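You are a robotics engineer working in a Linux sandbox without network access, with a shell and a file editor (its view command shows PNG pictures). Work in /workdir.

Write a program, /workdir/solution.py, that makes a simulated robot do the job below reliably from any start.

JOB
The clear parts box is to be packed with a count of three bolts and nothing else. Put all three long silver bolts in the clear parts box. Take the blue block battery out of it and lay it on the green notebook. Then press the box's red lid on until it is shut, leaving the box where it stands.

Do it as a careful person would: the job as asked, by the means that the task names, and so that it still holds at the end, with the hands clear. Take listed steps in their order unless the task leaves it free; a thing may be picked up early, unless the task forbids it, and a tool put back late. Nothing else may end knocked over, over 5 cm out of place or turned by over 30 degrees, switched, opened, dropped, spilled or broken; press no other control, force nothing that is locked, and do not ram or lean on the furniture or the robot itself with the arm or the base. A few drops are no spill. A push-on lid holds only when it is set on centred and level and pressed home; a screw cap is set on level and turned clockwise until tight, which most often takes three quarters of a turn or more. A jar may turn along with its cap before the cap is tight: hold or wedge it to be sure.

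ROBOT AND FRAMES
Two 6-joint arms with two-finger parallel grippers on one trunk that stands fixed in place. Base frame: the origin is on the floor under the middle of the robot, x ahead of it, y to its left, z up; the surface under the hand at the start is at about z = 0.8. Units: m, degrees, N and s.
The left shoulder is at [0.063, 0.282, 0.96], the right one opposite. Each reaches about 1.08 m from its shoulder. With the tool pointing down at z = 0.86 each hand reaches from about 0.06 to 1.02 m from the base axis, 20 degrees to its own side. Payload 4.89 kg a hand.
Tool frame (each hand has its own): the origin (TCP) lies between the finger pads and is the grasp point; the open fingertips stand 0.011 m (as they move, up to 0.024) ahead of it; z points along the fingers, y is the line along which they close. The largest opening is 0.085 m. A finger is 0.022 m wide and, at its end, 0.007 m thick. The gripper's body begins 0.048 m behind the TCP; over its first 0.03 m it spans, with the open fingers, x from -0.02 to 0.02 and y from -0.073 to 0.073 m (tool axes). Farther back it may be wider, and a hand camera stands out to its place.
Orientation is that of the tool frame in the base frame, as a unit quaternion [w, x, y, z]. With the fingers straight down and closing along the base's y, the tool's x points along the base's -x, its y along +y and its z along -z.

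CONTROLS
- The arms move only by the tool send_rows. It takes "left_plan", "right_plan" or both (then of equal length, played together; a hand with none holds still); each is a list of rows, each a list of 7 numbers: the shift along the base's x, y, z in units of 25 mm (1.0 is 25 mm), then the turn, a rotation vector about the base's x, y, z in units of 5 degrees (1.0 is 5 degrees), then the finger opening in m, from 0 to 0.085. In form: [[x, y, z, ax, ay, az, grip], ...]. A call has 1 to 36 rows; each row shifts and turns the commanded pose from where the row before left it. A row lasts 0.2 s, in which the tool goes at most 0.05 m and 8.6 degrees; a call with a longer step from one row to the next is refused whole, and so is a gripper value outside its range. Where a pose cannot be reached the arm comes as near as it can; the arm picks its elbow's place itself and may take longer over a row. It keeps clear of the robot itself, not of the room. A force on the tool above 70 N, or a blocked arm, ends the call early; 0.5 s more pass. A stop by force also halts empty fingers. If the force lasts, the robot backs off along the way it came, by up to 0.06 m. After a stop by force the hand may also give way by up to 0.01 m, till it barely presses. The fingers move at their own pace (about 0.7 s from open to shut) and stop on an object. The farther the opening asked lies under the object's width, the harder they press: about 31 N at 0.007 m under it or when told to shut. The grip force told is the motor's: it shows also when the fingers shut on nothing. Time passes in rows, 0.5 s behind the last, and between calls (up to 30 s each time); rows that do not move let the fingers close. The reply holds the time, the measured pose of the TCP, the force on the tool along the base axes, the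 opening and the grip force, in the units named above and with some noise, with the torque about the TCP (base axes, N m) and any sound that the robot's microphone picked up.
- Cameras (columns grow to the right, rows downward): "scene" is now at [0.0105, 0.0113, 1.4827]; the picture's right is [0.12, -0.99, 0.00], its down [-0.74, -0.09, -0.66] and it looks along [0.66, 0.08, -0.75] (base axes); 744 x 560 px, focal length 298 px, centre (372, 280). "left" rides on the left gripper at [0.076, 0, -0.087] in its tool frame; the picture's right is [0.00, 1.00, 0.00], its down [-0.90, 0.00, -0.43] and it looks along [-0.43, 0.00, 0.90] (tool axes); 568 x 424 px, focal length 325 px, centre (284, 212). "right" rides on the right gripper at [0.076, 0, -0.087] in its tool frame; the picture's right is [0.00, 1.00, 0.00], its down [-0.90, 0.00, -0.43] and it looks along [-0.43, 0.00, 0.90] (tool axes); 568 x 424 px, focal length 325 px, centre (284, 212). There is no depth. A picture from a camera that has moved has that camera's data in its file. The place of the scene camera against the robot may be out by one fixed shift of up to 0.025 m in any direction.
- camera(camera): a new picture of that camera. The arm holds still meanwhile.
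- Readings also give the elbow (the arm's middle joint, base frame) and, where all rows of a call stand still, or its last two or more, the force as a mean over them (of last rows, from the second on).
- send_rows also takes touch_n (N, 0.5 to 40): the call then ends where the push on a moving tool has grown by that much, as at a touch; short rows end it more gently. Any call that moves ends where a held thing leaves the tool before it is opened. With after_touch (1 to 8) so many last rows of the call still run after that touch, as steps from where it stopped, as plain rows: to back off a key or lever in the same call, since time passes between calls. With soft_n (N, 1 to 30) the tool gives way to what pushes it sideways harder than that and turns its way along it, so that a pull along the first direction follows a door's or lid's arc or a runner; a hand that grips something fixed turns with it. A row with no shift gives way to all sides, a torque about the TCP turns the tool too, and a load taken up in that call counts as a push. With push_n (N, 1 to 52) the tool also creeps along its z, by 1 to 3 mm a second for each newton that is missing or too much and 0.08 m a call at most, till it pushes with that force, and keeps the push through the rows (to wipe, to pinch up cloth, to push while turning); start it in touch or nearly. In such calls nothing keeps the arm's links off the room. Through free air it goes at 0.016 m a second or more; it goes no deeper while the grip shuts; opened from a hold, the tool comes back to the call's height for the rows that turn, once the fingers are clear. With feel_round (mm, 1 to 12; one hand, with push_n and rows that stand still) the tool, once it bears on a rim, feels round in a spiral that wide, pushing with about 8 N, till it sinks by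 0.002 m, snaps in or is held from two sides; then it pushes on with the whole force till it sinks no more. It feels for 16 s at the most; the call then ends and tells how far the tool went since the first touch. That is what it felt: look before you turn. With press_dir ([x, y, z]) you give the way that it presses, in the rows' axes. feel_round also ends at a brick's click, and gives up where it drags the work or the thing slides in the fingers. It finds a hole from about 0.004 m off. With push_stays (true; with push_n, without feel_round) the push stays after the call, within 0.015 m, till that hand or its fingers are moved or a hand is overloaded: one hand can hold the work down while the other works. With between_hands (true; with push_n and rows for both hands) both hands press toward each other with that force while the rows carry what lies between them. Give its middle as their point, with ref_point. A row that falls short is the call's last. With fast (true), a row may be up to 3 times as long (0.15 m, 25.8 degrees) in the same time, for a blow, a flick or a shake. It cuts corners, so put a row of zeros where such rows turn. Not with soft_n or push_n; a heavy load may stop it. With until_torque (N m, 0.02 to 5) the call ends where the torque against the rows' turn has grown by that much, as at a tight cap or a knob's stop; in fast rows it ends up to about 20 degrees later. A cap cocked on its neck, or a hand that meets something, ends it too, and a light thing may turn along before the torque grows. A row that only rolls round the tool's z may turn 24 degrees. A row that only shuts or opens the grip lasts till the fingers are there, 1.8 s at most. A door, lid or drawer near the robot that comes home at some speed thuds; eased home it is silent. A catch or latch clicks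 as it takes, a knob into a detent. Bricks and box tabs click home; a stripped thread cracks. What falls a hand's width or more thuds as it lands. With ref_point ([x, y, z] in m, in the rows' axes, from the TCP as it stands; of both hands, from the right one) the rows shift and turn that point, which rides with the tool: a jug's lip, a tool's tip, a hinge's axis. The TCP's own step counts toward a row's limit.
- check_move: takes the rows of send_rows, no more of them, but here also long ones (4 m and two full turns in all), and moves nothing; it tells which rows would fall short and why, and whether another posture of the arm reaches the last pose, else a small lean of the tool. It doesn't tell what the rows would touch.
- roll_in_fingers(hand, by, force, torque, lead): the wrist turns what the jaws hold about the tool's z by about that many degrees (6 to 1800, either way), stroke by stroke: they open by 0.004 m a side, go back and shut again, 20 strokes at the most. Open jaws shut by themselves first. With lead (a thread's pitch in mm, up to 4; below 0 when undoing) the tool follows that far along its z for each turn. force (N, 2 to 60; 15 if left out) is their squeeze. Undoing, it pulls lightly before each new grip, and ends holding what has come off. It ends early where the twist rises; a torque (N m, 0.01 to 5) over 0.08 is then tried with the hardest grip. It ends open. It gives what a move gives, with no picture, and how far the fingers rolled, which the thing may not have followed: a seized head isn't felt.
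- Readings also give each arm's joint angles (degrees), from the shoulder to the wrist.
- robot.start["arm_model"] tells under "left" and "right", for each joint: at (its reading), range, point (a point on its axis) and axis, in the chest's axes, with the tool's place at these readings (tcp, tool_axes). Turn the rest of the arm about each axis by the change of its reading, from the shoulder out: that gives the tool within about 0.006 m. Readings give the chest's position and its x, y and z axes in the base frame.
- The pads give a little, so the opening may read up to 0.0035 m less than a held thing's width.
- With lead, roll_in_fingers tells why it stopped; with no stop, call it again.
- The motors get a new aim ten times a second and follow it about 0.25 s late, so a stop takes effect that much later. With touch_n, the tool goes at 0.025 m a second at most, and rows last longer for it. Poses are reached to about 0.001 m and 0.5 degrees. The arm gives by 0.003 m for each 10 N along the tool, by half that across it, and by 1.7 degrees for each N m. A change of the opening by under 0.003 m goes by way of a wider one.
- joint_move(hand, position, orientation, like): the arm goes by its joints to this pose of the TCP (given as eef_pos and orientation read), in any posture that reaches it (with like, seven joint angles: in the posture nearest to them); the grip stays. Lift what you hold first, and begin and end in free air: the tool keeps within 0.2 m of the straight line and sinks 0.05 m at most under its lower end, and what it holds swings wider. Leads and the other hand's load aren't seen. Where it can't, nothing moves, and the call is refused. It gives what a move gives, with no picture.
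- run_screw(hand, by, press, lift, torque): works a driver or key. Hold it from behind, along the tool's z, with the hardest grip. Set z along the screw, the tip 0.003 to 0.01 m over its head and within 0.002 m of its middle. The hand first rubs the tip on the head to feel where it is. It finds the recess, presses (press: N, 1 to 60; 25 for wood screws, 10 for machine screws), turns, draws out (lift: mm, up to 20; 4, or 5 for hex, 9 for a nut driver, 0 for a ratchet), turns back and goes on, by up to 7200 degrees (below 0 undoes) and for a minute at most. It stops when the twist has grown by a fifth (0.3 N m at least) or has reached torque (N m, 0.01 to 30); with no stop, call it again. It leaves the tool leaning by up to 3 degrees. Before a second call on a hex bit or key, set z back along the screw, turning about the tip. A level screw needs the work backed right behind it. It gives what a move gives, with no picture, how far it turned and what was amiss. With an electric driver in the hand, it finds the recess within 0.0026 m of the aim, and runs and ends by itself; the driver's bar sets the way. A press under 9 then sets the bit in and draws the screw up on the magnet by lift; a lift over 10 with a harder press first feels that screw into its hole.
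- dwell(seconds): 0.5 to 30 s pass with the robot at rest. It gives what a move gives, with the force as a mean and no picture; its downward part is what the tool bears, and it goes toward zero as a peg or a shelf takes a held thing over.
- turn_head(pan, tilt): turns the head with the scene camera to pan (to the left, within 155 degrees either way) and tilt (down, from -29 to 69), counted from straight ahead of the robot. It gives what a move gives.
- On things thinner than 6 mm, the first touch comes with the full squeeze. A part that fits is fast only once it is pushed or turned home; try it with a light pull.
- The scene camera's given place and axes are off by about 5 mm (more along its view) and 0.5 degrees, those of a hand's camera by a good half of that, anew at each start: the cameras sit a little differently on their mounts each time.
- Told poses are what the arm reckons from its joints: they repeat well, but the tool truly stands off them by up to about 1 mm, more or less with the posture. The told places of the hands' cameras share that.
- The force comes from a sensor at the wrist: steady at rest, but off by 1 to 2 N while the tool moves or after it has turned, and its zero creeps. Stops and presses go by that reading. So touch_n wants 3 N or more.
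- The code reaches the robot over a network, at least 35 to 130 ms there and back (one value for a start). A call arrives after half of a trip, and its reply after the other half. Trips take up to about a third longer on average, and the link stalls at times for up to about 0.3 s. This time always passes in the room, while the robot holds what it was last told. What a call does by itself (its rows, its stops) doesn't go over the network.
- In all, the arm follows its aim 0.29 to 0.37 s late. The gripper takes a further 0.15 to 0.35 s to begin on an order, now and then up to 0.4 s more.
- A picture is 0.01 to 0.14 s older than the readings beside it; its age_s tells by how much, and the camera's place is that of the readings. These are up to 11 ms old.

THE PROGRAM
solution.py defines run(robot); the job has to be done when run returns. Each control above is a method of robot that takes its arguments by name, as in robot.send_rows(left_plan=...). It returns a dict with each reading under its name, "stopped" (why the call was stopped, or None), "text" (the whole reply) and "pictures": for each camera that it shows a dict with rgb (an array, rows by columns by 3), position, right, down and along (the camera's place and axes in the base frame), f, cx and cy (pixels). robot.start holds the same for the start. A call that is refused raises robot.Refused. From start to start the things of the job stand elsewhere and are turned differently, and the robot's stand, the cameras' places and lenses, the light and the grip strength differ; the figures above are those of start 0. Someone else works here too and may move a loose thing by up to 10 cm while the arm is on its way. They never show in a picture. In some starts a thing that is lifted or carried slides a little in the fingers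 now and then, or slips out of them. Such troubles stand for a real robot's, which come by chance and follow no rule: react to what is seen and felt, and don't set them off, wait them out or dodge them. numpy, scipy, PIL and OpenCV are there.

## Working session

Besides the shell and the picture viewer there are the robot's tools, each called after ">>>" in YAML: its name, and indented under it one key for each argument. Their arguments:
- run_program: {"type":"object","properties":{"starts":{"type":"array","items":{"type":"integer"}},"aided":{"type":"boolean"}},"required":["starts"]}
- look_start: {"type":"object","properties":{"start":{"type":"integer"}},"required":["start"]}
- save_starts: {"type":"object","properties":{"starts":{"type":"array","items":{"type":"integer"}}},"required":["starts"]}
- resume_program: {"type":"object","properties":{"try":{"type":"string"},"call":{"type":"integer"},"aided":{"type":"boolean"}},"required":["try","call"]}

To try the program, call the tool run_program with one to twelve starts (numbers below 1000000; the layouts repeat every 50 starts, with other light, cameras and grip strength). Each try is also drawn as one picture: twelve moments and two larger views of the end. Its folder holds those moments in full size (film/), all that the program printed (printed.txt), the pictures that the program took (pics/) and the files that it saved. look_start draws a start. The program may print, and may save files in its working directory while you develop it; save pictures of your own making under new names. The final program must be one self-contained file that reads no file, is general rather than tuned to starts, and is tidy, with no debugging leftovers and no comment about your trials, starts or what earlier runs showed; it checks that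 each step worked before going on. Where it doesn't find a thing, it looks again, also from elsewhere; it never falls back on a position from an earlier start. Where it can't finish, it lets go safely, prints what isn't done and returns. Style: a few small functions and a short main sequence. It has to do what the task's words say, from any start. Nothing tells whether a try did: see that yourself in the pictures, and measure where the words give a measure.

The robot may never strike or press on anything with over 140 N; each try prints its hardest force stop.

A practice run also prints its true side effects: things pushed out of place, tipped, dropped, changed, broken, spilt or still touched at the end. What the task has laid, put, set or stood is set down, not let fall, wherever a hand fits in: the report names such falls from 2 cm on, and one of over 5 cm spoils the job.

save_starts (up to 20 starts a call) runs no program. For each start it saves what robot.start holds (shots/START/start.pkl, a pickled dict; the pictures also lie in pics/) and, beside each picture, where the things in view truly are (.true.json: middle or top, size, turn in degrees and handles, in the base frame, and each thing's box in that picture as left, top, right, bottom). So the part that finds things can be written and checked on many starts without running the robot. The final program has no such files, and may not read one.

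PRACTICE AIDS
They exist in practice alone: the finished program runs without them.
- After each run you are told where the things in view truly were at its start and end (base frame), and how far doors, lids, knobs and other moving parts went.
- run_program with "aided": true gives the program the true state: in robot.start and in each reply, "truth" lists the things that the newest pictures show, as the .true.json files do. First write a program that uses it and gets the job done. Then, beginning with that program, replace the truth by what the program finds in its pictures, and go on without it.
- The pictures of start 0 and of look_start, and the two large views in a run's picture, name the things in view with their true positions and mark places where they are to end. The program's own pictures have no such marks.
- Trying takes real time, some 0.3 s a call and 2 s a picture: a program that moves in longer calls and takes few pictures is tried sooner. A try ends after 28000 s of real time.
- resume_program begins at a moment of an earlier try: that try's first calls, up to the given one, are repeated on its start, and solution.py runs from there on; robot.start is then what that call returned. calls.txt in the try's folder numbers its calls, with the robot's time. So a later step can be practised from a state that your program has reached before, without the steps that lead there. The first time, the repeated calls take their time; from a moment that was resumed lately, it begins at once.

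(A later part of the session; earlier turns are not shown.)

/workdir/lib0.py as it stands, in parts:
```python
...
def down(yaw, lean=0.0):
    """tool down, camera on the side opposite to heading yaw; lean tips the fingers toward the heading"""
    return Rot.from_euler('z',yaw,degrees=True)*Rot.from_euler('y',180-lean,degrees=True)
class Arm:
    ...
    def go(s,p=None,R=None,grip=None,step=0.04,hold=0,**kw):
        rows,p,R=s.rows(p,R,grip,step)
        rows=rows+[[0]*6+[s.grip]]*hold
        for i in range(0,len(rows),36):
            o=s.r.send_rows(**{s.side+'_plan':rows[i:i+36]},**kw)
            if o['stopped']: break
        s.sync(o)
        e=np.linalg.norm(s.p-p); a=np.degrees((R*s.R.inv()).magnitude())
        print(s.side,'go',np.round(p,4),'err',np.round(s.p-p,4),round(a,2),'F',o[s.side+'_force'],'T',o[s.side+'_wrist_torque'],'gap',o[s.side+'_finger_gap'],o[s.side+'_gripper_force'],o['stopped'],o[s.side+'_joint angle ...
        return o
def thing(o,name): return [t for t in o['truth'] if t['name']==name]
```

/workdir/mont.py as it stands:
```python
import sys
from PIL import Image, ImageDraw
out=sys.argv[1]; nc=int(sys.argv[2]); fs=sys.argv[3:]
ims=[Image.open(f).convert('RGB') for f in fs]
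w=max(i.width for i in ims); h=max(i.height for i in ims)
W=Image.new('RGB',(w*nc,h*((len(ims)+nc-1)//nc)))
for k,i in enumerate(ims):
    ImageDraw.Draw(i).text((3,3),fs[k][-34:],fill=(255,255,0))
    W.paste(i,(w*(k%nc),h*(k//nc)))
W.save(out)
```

```bash
cd /workdir; cat lib0.py > solution.py; cat >> solution.py <<'E'
def run(robot):
    st=robot.start
    L=Arm(robot,'left'); R=Arm(robot,'right')
    ex=np.array([1,1,0])/2**.5; ey=np.array([-1,1,0])/2**.5; ez=np.array([0,0,1.])
    def lidnow(c='right'):
        o=robot.camera(camera=c); t=thing(o,'lid')[0]; print('LID',t); return np.array(t['centre'])*[1,1,0]
    lid=lidnow()
    L.go(lid+ey*0.17+ez*0.93,down(-45,50))
    # tab pinch, camera looking over the lid
    p=lid-ex*(0.083+0.011)
    R.go(p+ez*0.9,down(45),grip=0.07)
    R.go(p+ez*0.826)
    lidnow()
    R.go(grip=0.058);R.go(grip=0.052)
    lidnow()
    R.go(grip=0.0,hold=3)
    lidnow()
    R.go(p+ez*0.85,step=0.004,hold=3)
    lidnow(); lidnow('left')
    R.go(p+ez*0.90,step=0.02,hold=3)
    lidnow(); lidnow('left')
    robot.dwell(seconds=10)
    lidnow(); lidnow('left')
    R.go(p+ez*0.826,step=0.005,touch_n=4)
    R.go(grip=0.07)
    R.go(p+ez*0.9)
    lid=lidnow()
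    # rim pinch
    p=lid-ex*0.072
    R.go(p+ez*0.9,down(-45),grip=0.045)
    R.go(p+ez*0.855)
    R.go(p+ez*0.84,step=0.001,touch_n=3)
    R.go(R.p+ez*0.0015)
    lidnow()
    R.go(grip=0,hold=3)
    lidnow();lidnow('left')
    R.go(R.p+ez*0.02,step=0.004,hold=3)
    lidnow();lidnow('left')
E
sed -i "s/,o\['stopped'\],o\[s.side+'_joint angles'\],list(o\['pictures'\])/,(o['stopped'] or '')[:60],o[s.side+'_joint angles']/" lib0.py solution.py
```

```text
(no output)
```

>>> run_program:
  starts: [0]
  aided: true

```text
start 0: the program ran to its end; ended at 47 s after 34 calls; force stops 0; side effects: tub/cap is still touched; picture: runs/005_start0/film.png
truly, at the start (base frame, m): long bolt middle [0.63, -0.009, 0.817], turned 127.0 degrees; clear parts box middle [0.87, 0.12, 0.83], turned -135.0 degrees; long bolt middle [0.69, -0.09, 0.817], turned 127.0 degrees; long bolt middle [0.694, 0.038, 0.817], turned 127.0 degrees; block battery middle [0.845, 0.096, 0.828], turned -135.0 degrees; notebook middle [0.693, -0.027, 0.806], turned -143.0 degrees; lid middle [0.583, -0.216, 0.818], turned -135.0 degrees; pliers middle [0.638, -0.327, 0.808], turned -143.0 degrees; cross screwdriver middle [0.788, -0.18, 0.815], turned -131.0 degrees; hand brush middle [0.462, -0.169, 0.818], turned -132.0 degrees; black fan lead middle [0.801, -0.369, 0.802]; insulating tape middle [0.644, -0.502, 0.809], turned -135.0 degrees; black banana plug middle [0.916, -0.259, 0.804], turned -135.0 degrees; fan rotor middle [0.912, -0.459, 0.848], turned to 0.0 degrees (shut 0.0, open 360.0); red fan lead middle [0.934, -0.348, 0.802]; test fan middle [0.912, -0.459, 0.844], turned -135.0 degrees
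truly, at the end (base frame, m): long bolt middle [0.63, -0.009, 0.817], turned 127.0 degrees; clear parts box middle [0.87, 0.12, 0.83], turned -135.0 degrees; long bolt middle [0.69, -0.09, 0.817], turned 127.0 degrees; block battery middle [0.845, 0.096, 0.828], turned -135.0 degrees; notebook middle [0.693, -0.027, 0.806], turned -143.0 degrees; lid middle [0.588, -0.211, 0.837], turned -135.0 degrees; pliers middle [0.638, -0.327, 0.808], turned -143.0 degrees; hand brush middle [0.462, -0.169, 0.818], turned -132.0 degrees; insulating tape middle [0.644, -0.502, 0.809], turned -135.0 degrees; cross screwdriver middle [0.788, -0.18, 0.815], turned -131.0 degrees; black fan lead middle [0.801, -0.369, 0.802]; top tool cabinet drawer middle [0.599, -0.175, 0.537], slid to 0.0 (shut 0.0, open 0.315); black banana plug middle [0.916, -0.259, 0.804], turned -135.0 degrees; red fan lead middle [0.934, -0.348, 0.802]; fan rotor middle [0.912, -0.459, 0.848], turned to 0.0 degrees (shut 0.0, open 360.0); test fan middle [0.912, -0.459, 0.844], turned -135.0 degrees
truly, parts that move: fan rotor turns from 0 (shut) to 360 (open) degrees: 0 at the start, 0 to 0 on the way, 0 at the end; top tool cabinet drawer slides from 0 (shut) to 315 (open) mm: 0 at the start, 0 to 0 on the way, 0 at the end; second tool cabinet drawer slides from 0 (shut) to 315 (open) mm: 0 at the start, 0 to 0 on the way, 0 at the end
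t': 0, 'foot_top_z': [0.883, 0.9]}
right go [ 0.5165 -0.2825  0.826 ] err [ 0.0004 -0.0002  0.0004] 0.11 F [-0.1, 0.1, 1.0] T [-0.03, 0.0, 0.03] gap 0.05 30.1  [0.5, 14.8, 0.0, 125.8, 140.6, 90.1, -44.6] 31.0
right go [ 0.5169 -0.2827  0.8264] err [-0.0001  0.      0.    ] 0.0 F [0.2, 0.2, 0.1] T [-0.02, 0.02, 0.03] gap 0.0699 0.1  [0.5, 14.8, 0.0, 125.8, 140.6, 90.1, -44.6] 32.5
right go [ 0.5165 -0.2825  0.9   ] err [-0.0001 -0.     -0.0001] 0.16 F [0.0, 0.1, -0.1] T [0.02, 0.02, 0.01] gap 0.0699 0.1  [0.5, 6.4, 0.0, 121.5, 128.0, 90.1, -44.6] 33.6
LID {'name': 'lid', 'centre': [0.584, -0.216, 0.818], 'size': [0.17, 0.098, 0.017], 'yaw': -135.0, 'tilt': 0, 'foot_top_z': [0.81, 0.827]}
right go [ 0.5331 -0.2669  0.9   ] err [ 0.0001  0.0003 -0.0001] 0.08 F [1.3, -2.7, -0.6] T [0.42, 0.17, -0.02] gap 0.0448 0.1  [2.4, 9.1, 0.0, 118.2, 127.3, 90.1, 47.2] 36.8
right go [ 0.5331 -0.2669  0.855 ] err [-0.0004  0.      0.    ] 0.19 F [1.2, -2.9, -0.4] T [0.44, 0.15, -0.01] gap 0.0448 0.2  [2.3, 13.6, 0.0, 121.1, 134.7, 90.0, 47.1] 37.9
right go [ 0.5331 -0.2669  0.84  ] err [0.     0.0001 0.0046] 0.11 F [0.0, 0.0, 0.9] T [0.01, 0.04, 0.0] gap 0.0448 0.1 stopped in row 15 (right hand): the force on the tool change [2.3, 14.8, 0.0, 121.6, 136.5, 90.0, 47.1] 41.5
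right go [ 0.5331 -0.2668  0.8461] err [-0.0002  0.0002 -0.0004] 0.0 F [0.1, 0.3, -0.3] T [-0.05, 0.02, -0.02] gap 0.0448 0.0  [2.4, 14.7, 0.0, 121.5, 136.3, 90.0, 47.1] 42.4
LID {'name': 'lid', 'centre': [0.584, -0.215, 0.818], 'size': [0.17, 0.098, 0.017], 'yaw': -135.0, 'tilt': 0, 'foot_top_z': [0.81, 0.827]}
right go [ 0.5329 -0.2666  0.8457] err [-0.0002 -0.0004  0.0016] 0.11 F [-0.1, -0.6, 2.7] T [0.07, 0.04, -0.02] gap 0.012 31.2  [2.2, 14.5, 0.0, 121.6, 136.2, 89.9, 47.0] 44.6
LID {'name': 'lid', 'centre': [0.588, -0.211, 0.818], 'size': [0.17, 0.098, 0.017], 'yaw': -135.0, 'tilt': 0, 'foot_top_z': [0.81, 0.827]}
LID {'name': 'lid', 'centre': [0.588, -0.211, 0.818], 'size': [0.17, 0.098, 0.017], 'yaw': -135.0, 'tilt': 0, 'foot_top_z': [0.81, 0.827]}
right go [ 0.5327 -0.267   0.8673] err [ 0.0002 -0.0002 -0.0016] 0.16 F [0.3, 0.1, -1.0] T [-0.02, 0.06, -0.03] gap 0.012 31.1  [2.3, 12.5, 0.0, 120.5, 133.0, 90.0, 47.1] 47.2
LID {'name': 'lid', 'centre': [0.588, -0.211, 0.837], 'size': [0.17, 0.098, 0.017], 'yaw': -135.0, 'tilt': 0, 'foot_top_z': [0.828, 0.845]}
LID {'name': 'lid', 'centre': [0.588, -0.211, 0.837], 'size': [0.17, 0.098, 0.017], 'yaw': -135.0, 'tilt': 0, 'foot_top_z': [0.828, 0.845]}
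```

```bash
cd /workdir; head -n 28 runs/005*/printed.txt | cut -c1-170; python3 mont.py pics/b.png 4 $(ls runs/005_start0/pics/*.png | tail -n +5)
```

```text
LID {'name': 'lid', 'centre': [0.583, -0.216, 0.818], 'size': [0.17, 0.098, 0.017], 'yaw': -135.0, 'tilt': 0, 'foot_top_z': [0.81, 0.827]}
left go [ 0.4628 -0.0958  0.93  ] err [-0.0002  0.0007 -0.0005] 0.11 F [-0.6, 0.5, -1.9] T [-0.22, -0.15, -0.02] gap 0.0851 0.0  [38.2, 25.5, 0.0, 123.2, 198.6, 84.9, -4.
right go [ 0.5165 -0.2825  0.9   ] err [ 0.0001 -0.0002  0.    ] 0.26 F [0.1, 1.5, 0.7] T [-0.23, 0.02, 0.03] gap 0.0699 0.1  [0.5, 6.5, 0.0, 121.4, 127.9, 90.1, -44.6] 5
right go [ 0.5165 -0.2825  0.826 ] err [-0.0001 -0.      0.0004] 0.26 F [-0.5, 1.6, 0.4] T [-0.24, -0.06, 0.01] gap 0.0705 0.0  [0.5, 14.8, 0.0, 125.8, 140.5, 90.2, -44.6
LID {'name': 'lid', 'centre': [0.583, -0.216, 0.818], 'size': [0.17, 0.098, 0.017], 'yaw': -135.0, 'tilt': 0, 'foot_top_z': [0.81, 0.827]}
right go [ 0.5164 -0.2825  0.8264] err [-0.0001  0.     -0.0001] 0.0 F [-0.1, 1.6, 0.5] T [-0.26, 0.01, 0.03] gap 0.0583 0.0  [0.5, 14.8, 0.0, 125.8, 140.6, 90.2, -44.6] 
right go [ 0.5163 -0.2825  0.8263] err [0. 0. 0.] 0.0 F [-0.1, 1.8, 0.3] T [-0.28, 0.0, 0.03] gap 0.0524 0.1  [0.5, 14.8, 0.0, 125.8, 140.6, 90.2, -44.6] 9.7
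LID {'name': 'lid', 'centre': [0.583, -0.216, 0.818], 'size': [0.17, 0.098, 0.017], 'yaw': -135.0, 'tilt': 0, 'foot_top_z': [0.81, 0.827]}
right go [ 0.5163 -0.2825  0.8263] err [0.     0.     0.0002] 0.16 F [0.1, 1.7, 0.5] T [-0.27, 0.03, 0.04] gap 0.05 30.4  [0.5, 14.7, 0.0, 125.8, 140.6, 90.2, -44.6] 11.9
LID {'name': 'lid', 'centre': [0.583, -0.215, 0.818], 'size': [0.17, 0.098, 0.017], 'yaw': -135.0, 'tilt': 0, 'foot_top_z': [0.81, 0.827]}
right go [ 0.5165 -0.2825  0.85  ] err [-0.0001 -0.0001 -0.0002] 0.0 F [-0.3, 1.2, 0.2] T [-0.21, -0.03, 0.0] gap 0.05 31.0  [0.5, 11.9, 0.0, 124.5, 136.4, 90.2, -44.6] 1
LID {'name': 'lid', 'centre': [0.584, -0.215, 0.842], 'size': [0.17, 0.098, 0.017], 'yaw': -135.0, 'tilt': 0, 'foot_top_z': [0.833, 0.85]}
LID {'name': 'lid', 'centre': [0.584, -0.215, 0.842], 'size': [0.17, 0.098, 0.017], 'yaw': -135.0, 'tilt': 0, 'foot_top_z': [0.833, 0.85]}
right go [ 0.5165 -0.2825  0.9   ] err [-0.0003 -0.     -0.0003] 0.16 F [-0.2, 1.3, -0.2] T [-0.25, -0.02, 0.0] gap 0.05 30.5  [0.5, 6.5, 0.0, 121.4, 127.8, 90.2, -44.6] 
LID {'name': 'lid', 'centre': [0.583, -0.216, 0.892], 'size': [0.17, 0.098, 0.017], 'yaw': -135.0, 'tilt': 0, 'foot_top_z': [0.883, 0.9]}
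LID {'name': 'lid', 'centre': [0.583, -0.216, 0.892], 'size': [0.17, 0.098, 0.017], 'yaw': -135.0, 'tilt': 0, 'foot_top_z': [0.883, 0.9]}
LID {'name': 'lid', 'centre': [0.583, -0.216, 0.892], 'size': [0.17, 0.098, 0.017], 'yaw': -135.0, 'tilt': 0, 'foot_top_z': [0.883, 0.9]}
LID {'name': 'lid', 'centre': [0.583, -0.216, 0.892], 'size': [0.17, 0.098, 0.017], 'yaw': -135.0, 'tilt': 0, 'foot_top_z': [0.883, 0.9]}
right go [ 0.5165 -0.2825  0.826 ] err [ 0.0004 -0.0002  0.0004] 0.11 F [-0.1, 0.1, 1.0] T [-0.03, 0.0, 0.03] gap 0.05 30.1  [0.5, 14.8, 0.0, 125.8, 140.6, 90.1, -44.6] 3
right go [ 0.5169 -0.2827  0.8264] err [-0.0001  0.      0.    ] 0.0 F [0.2, 0.2, 0.1] T [-0.02, 0.02, 0.03] gap 0.0699 0.1  [0.5, 14.8, 0.0, 125.8, 140.6, 90.1, -44.6] 3
right go [ 0.5165 -0.2825  0.9   ] err [-0.0001 -0.     -0.0001] 0.16 F [0.0, 0.1, -0.1] T [0.02, 0.02, 0.01] gap 0.0699 0.1  [0.5, 6.4, 0.0, 121.5, 128.0, 90.1, -44.6] 3
LID {'name': 'lid', 'centre': [0.584, -0.216, 0.818], 'size': [0.17, 0.098, 0.017], 'yaw': -135.0, 'tilt': 0, 'foot_top_z': [0.81, 0.827]}
right go [ 0.5331 -0.2669  0.9   ] err [ 0.0001  0.0003 -0.0001] 0.08 F [1.3, -2.7, -0.6] T [0.42, 0.17, -0.02] gap 0.0448 0.1  [2.4, 9.1, 0.0, 118.2, 127.3, 90.1, 47.2] 
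right go [ 0.5331 -0.2669  0.855 ] err [-0.0004  0.      0.    ] 0.19 F [1.2, -2.9, -0.4] T [0.44, 0.15, -0.01] gap 0.0448 0.2  [2.3, 13.6, 0.0, 121.1, 134.7, 90.0, 47.1]
right go [ 0.5331 -0.2669  0.84  ] err [0.     0.0001 0.0046] 0.11 F [0.0, 0.0, 0.9] T [0.01, 0.04, 0.0] gap 0.0448 0.1 stopped in row 15 (right hand): the force on the t
right go [ 0.5331 -0.2668  0.8461] err [-0.0002  0.0002 -0.0004] 0.0 F [0.1, 0.3, -0.3] T [-0.05, 0.02, -0.02] gap 0.0448 0.0  [2.4, 14.7, 0.0, 121.5, 136.3, 90.0, 47.1] 
LID {'name': 'lid', 'centre': [0.584, -0.215, 0.818], 'size': [0.17, 0.098, 0.017], 'yaw': -135.0, 'tilt': 0, 'foot_top_z': [0.81, 0.827]}
right go [ 0.5329 -0.2666  0.8457] err [-0.0002 -0.0004  0.0016] 0.11 F [-0.1, -0.6, 2.7] T [0.07, 0.04, -0.02] gap 0.012 31.2  [2.2, 14.5, 0.0, 121.6, 136.2, 89.9, 47.0]
```

View /workdir/pics/b.png

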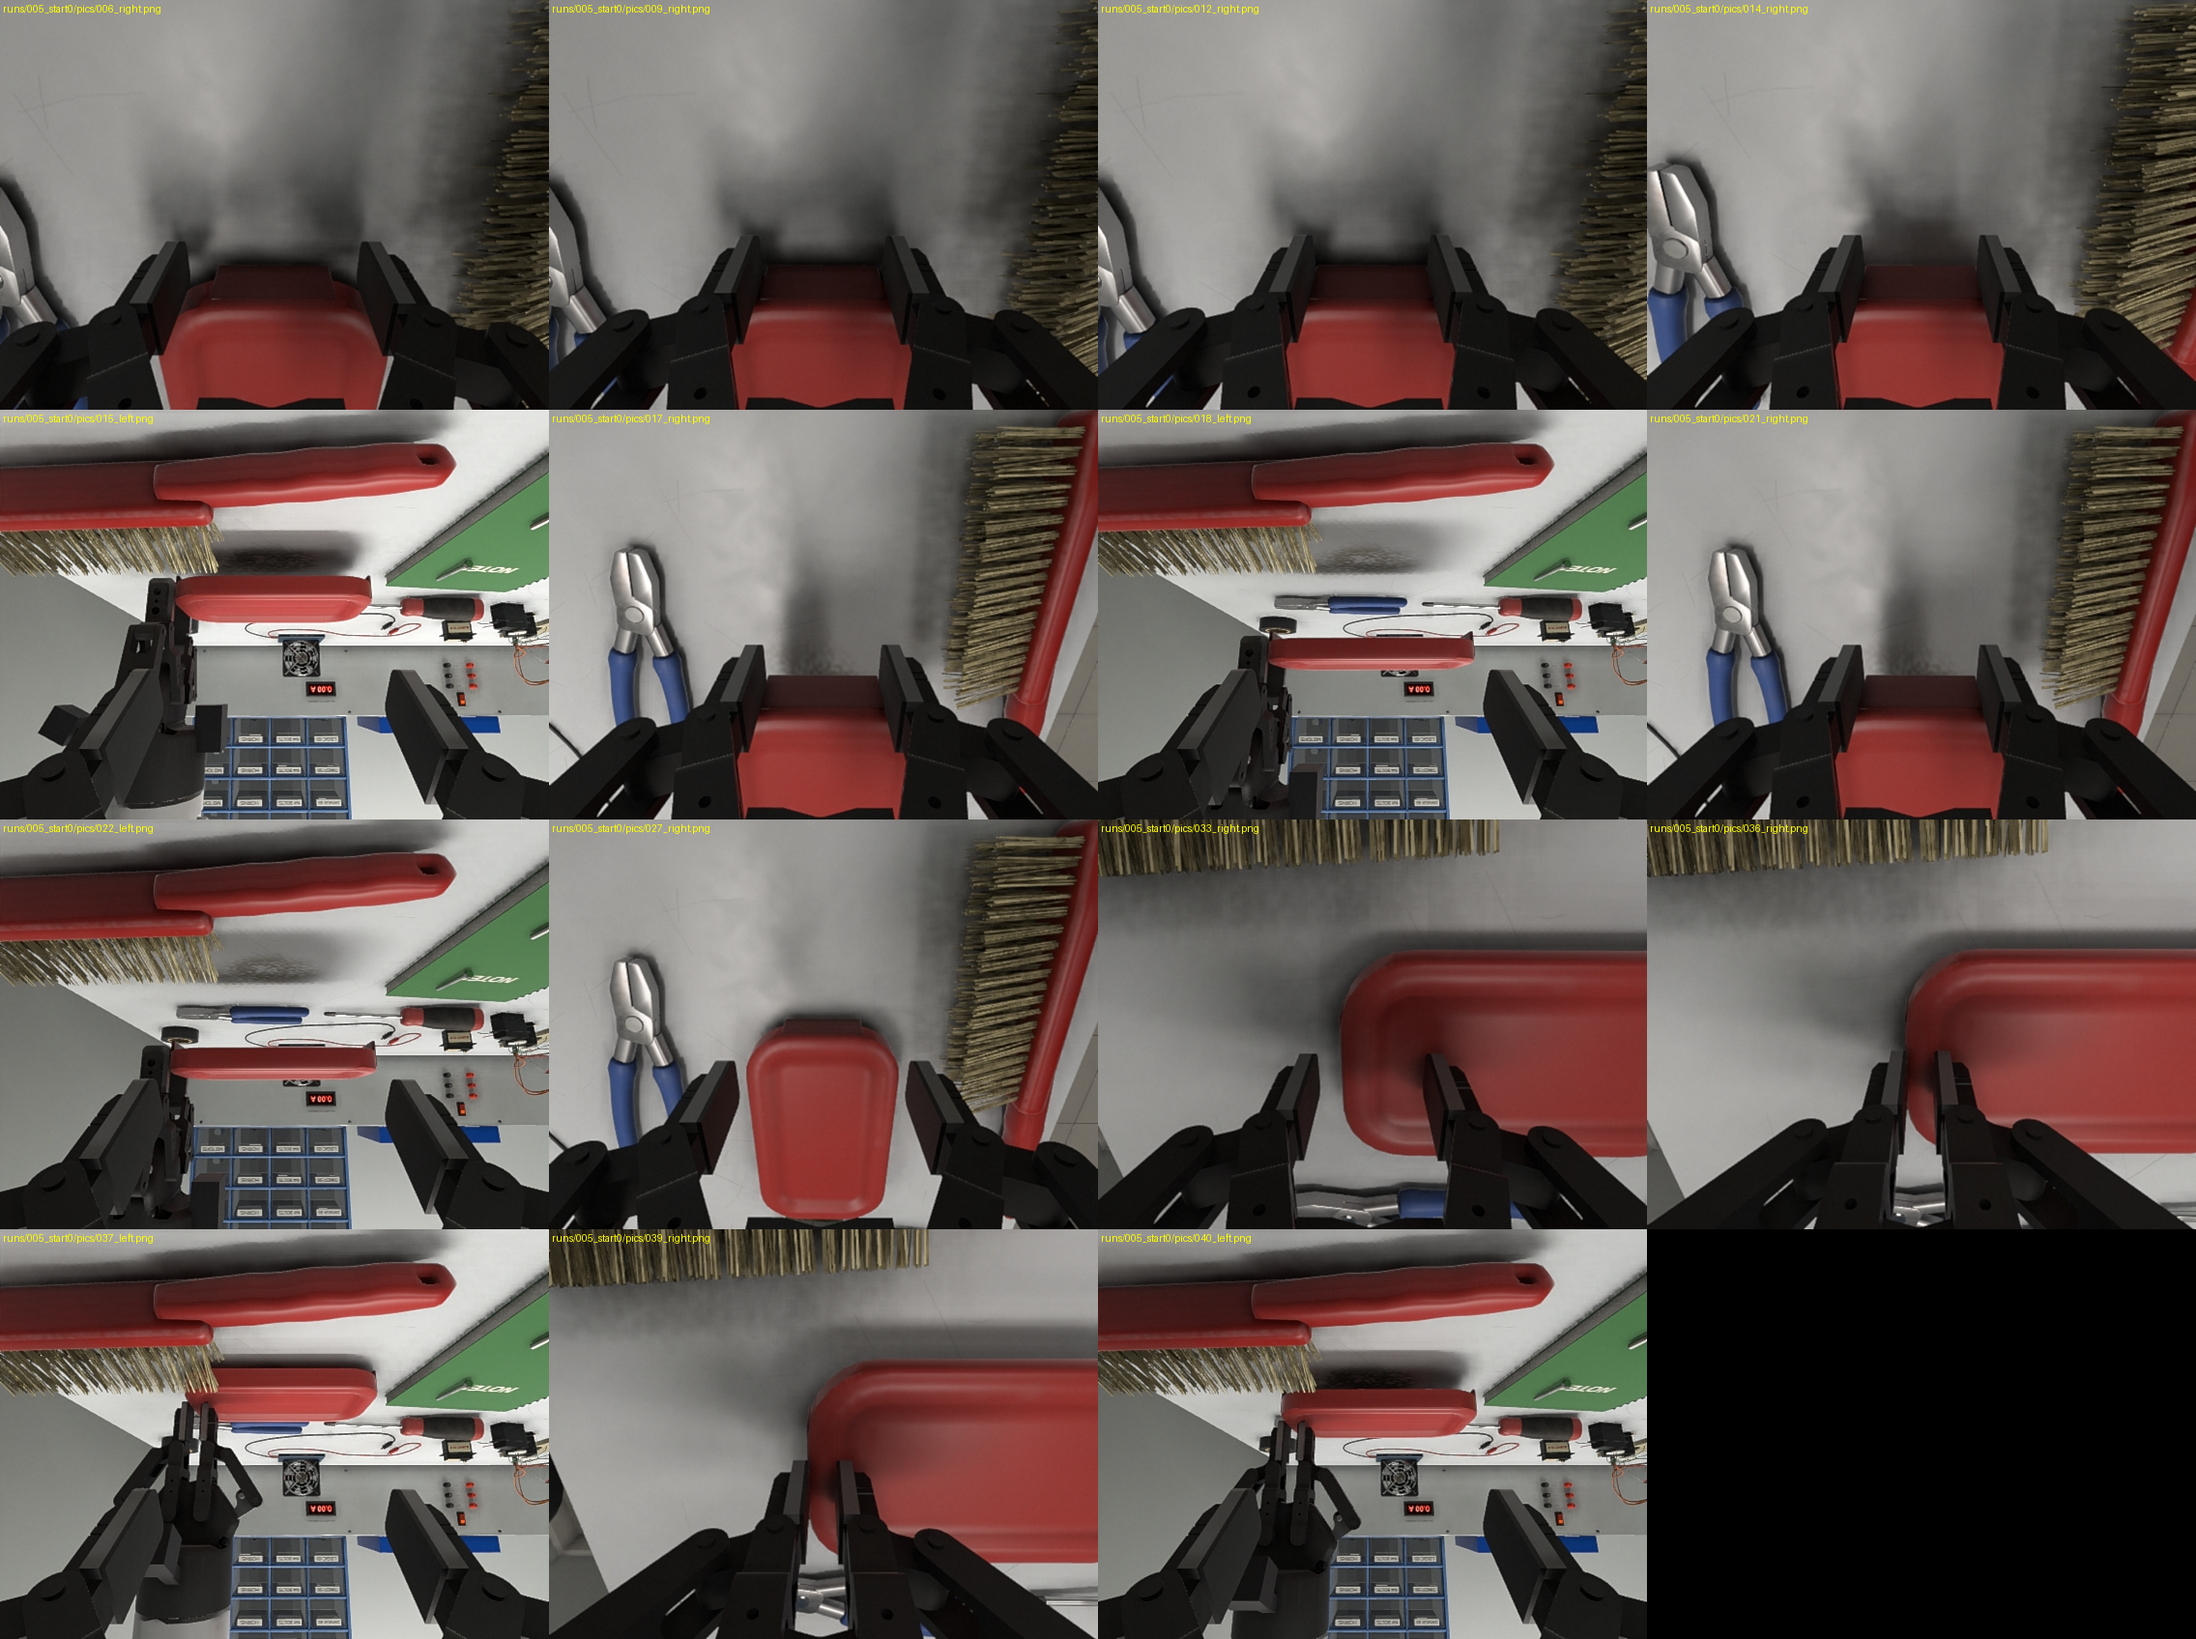

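```bash
cd /workdir; python3 - <<'E'
s=open('lib0.py').read()
i=s.index("        print(s.side,'go'"); j=s.index("        return o",i)
s=s[:i]+"""        extra={k:v for k,v in o.items() if k not in s.r.start and 'joints allow' not in k}
        log(s.side,'go',np.round(p,4),'err',np.round((s.p-p)*1000,1),round(a,2),'F',o[s.side+'_force'],'gap',o[s.side+'_finger_gap'],o[s.side+'_gripper_force'],(o['stopped'] or ''),o[s.side+'_joint angles'],o['clock'],extra)
"""+s[j:]
s+='''
def log(*a):
    print(*a,file=open('log.txt','a'))
def hd(a): return np.array([np.cos(np.radians(a)),np.sin(np.radians(a)),0])
ez=np.array([0,0,1.])
def at(p,z): return np.array([p[0],p[1],z])
def near(a,ref,per=180): return (a-ref+per/2)%per-per/2+ref
'''
open('lib0.py','w').write(s)
E
cat > aided1.py <<'E'
def run(robot):
    st=robot.start
    L=Arm(robot,'left'); R=Arm(robot,'right')
    seen={}
    def see(name,c='left'):
        o=robot.camera(camera=c)
        for t in o['truth']:
            k=(t['name'],tuple(t['centre']),t.get('yaw'),t.get('tilt'))
            if k not in seen: seen[k]=1; log('   T',k)
        return thing(o,name)
    see('lid')
    R.go([0.35,-0.55,1.1])
    log(robot.check_move(left_plan=[[30,0,0,0,0,0,0.05],[-30,0,0,0,0,0,0.05]]))
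    log(robot.check_move(left_plan=[[3,0,0,0,0,0,0.05],[0,0,0,0,0,40,0.05]]))
    log(robot.check_move(left_plan=[[3,0,0,0,0,0,0.05]]))
    box=thing(st,'clear parts box')[0]; nb=thing(st,'notebook')[0]
    k=0
    for n in range(6):
        L.go(at(nb['centre'],0.97),down(0),grip=0.085)
        bs=[b for b in see('long bolt') if np.linalg.norm(np.array(b['centre'][:2])-box['centre'][:2])>0.07]
        if not bs: break
        b=bs[0]; yaw=near(b['yaw'],-20)
        L.go(at(b['centre'],0.88),down(yaw),grip=0.03)
        b=min(see('long bolt'),key=lambda t:np.linalg.norm(t['centre']-L.p)); yaw=near(b['yaw'],yaw)
        L.go(at(b['centre'],0.85),down(yaw),grip=0.02)
        L.go(at(b['centre'],0.82),touch_n=3,step=0.002)
        L.go(L.p+ez*0.001)
        L.go(grip=0)
        L.go(at(L.p,0.91)); see('x')
        by=near(box['yaw'],45); p=box['centre']+hd(by)*(0.04-0.011*min(k,2))
        Rb=down(by-90,20); tip=Rb.apply([0,0,0.021])
        L.go(at(p,0.89)-tip,Rb); box=see('clear parts box')[0]
        if L.last['left_finger_gap']<0.001: log('LOST'); continue
        by=near(box['yaw'],45); p=box['centre']+hd(by)*(0.04-0.011*min(k,2))+hd(by-90)*0.005
        L.go(at(p,0.89)-tip,Rb)
        L.go(at(p,0.818)-tip,touch_n=3,step=0.005); see('x')
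        L.go(grip=0.012)
        L.go(at(p,0.89)-tip); see('x'); k+=1
    b=see('block battery')[0]; by=near(b['yaw'],45)
    Rb=down(by-90,28); tip=Rb.apply([0,0,0.022])
    p=at(b['centre'],0.835)-hd(by-90)*0.003-tip
    L.go(p+ez*0.05,Rb,grip=0.042); see('x')
    L.go(p,touch_n=3,step=0.005); see('x')
    L.go(grip=0); see('x')
    L.go(p+ez*0.075); see('x')
    Rp=down(100,-62)
    L.go(at(nb['centre'],0.91),down(30,0))
    L.go(at(nb['centre'],0.87),Rp); see('x'); see('x','scene')
    L.go(at(nb['centre'],0.82),touch_n=3,step=0.003); see('x'); see('x','scene')
    L.go(grip=0.045)
    L.go(L.p+ez*0.08); see('x')
    lid=thing(st,'lid')[0]
    L.go(at(lid['centre'],0.95),down(45),grip=0.07)
    lid=see('lid')[0]; ly=near(lid['yaw'],45)
    p=lid['centre']-hd(ly)*0.094
    L.go(at(p,0.87),down(ly))
    L.go(at(p,0.826),touch_n=3,step=0.005)
    L.go(grip=0.056);L.go(grip=0); see('x')
    L.go(at(p,0.90),step=0.02); see('x')
    by=near(box['yaw'],45); p=box['centre']-hd(by)*0.095
    L.go(at(p,0.895),down(by),step=0.03); L.go(at(p,0.89),down(by)); see('x')
    L.go(at(p,0.85),touch_n=5,step=0.0015); see('x'); see('x','scene')
    L.go(grip=0.065); see('x')
    L.go(L.p-hd(by)*0.02+ez*0.05); see('x')
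    Rb=down(by-90,20); tip=Rb.apply([0.011,0,0.024])
    L.go(at(box['centre'],0.89)-tip,Rb,grip=0); see('x')
    for f in (5,10,15,20):
        L.go(at(box['centre'],0.84)-tip,touch_n=f,step=0.002); see('x')
    L.go(at(box['centre'],0.95)-tip-hd(-20)*0.05,grip=0.085); see('x'); see('x','scene')
E
cat lib0.py aided1.py > solution.py
```

```text
(no output)
```

>>> run_program:
  starts: [0]
  aided: true

```text
start 0: the program ran to its end; ended at 161 s after 140 calls; force stops 0; side effects: none; picture: runs/006_start0/film.png
truly, at the start (base frame, m): long bolt middle [0.63, -0.009, 0.817], turned 127.0 degrees; clear parts box middle [0.87, 0.12, 0.83], turned -135.0 degrees; long bolt middle [0.69, -0.09, 0.817], turned 127.0 degrees; long bolt middle [0.694, 0.038, 0.817], turned 127.0 degrees; block battery middle [0.845, 0.096, 0.828], turned -135.0 degrees; notebook middle [0.693, -0.027, 0.806], turned -143.0 degrees; lid middle [0.583, -0.216, 0.818], turned -135.0 degrees; pliers middle [0.638, -0.327, 0.808], turned -143.0 degrees; cross screwdriver middle [0.788, -0.18, 0.815], turned -131.0 degrees; hand brush middle [0.462, -0.169, 0.818], turned -132.0 degrees; black fan lead middle [0.801, -0.369, 0.802]; insulating tape middle [0.644, -0.502, 0.809], turned -135.0 degrees; black banana plug middle [0.916, -0.259, 0.804], turned -135.0 degrees; fan rotor middle [0.912, -0.459, 0.848], turned to 0.0 degrees (shut 0.0, open 360.0); red fan lead middle [0.934, -0.348, 0.802]; test fan middle [0.912, -0.459, 0.844], turned -135.0 degrees
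truly, at the end (base frame, m): clear parts box middle [0.874, 0.126, 0.83], turned -135.0 degrees; long bolt middle [0.696, 0.04, 0.816], turned 127.0 degrees; block battery middle [0.699, -0.053, 0.822], turned 11.0 degrees; notebook middle [0.693, -0.027, 0.806], turned -143.0 degrees; lid middle [0.875, 0.126, 0.865], turned -135.0 degrees; hex key middle [0.979, 0.018, 0.802], turned -125.0 degrees; spare servo middle [0.926, -0.085, 0.821], turned -150.0 degrees; spare servo middle [1.004, -0.085, 0.821], turned -110.0 degrees; square usb plug middle [1.122, 0.045, 0.809], turned -133.0 degrees; cross screwdriver middle [0.788, -0.18, 0.815], turned -131.0 degrees; burnt out servo middle [0.979, -0.166, 0.82], turned -127.0 degrees; controller board middle [1.156, -0.001, 0.807], turned -133.0 degrees; breadboard middle [1.14, -0.067, 0.804], turned -129.0 degrees; green link wire middle [1.131, -0.092, 0.822]; insulating tape middle [0.644, -0.502, 0.809], turned -135.0 degrees; green link wire middle [1.146, -0.08, 0.819]
truly, parts that move: fan rotor turns from 0 (shut) to 360 (open) degrees: 0 at the start, 0 to 0 on the way, 0 at the end; top tool cabinet drawer slides from 0 (shut) to 315 (open) mm: 0 at the start, 0 to 0 on the way, 0 at the end; second tool cabinet drawer slides from 0 (shut) to 315 (open) mm: 0 at the start, 0 to 0 on the way, 0 at the end
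```

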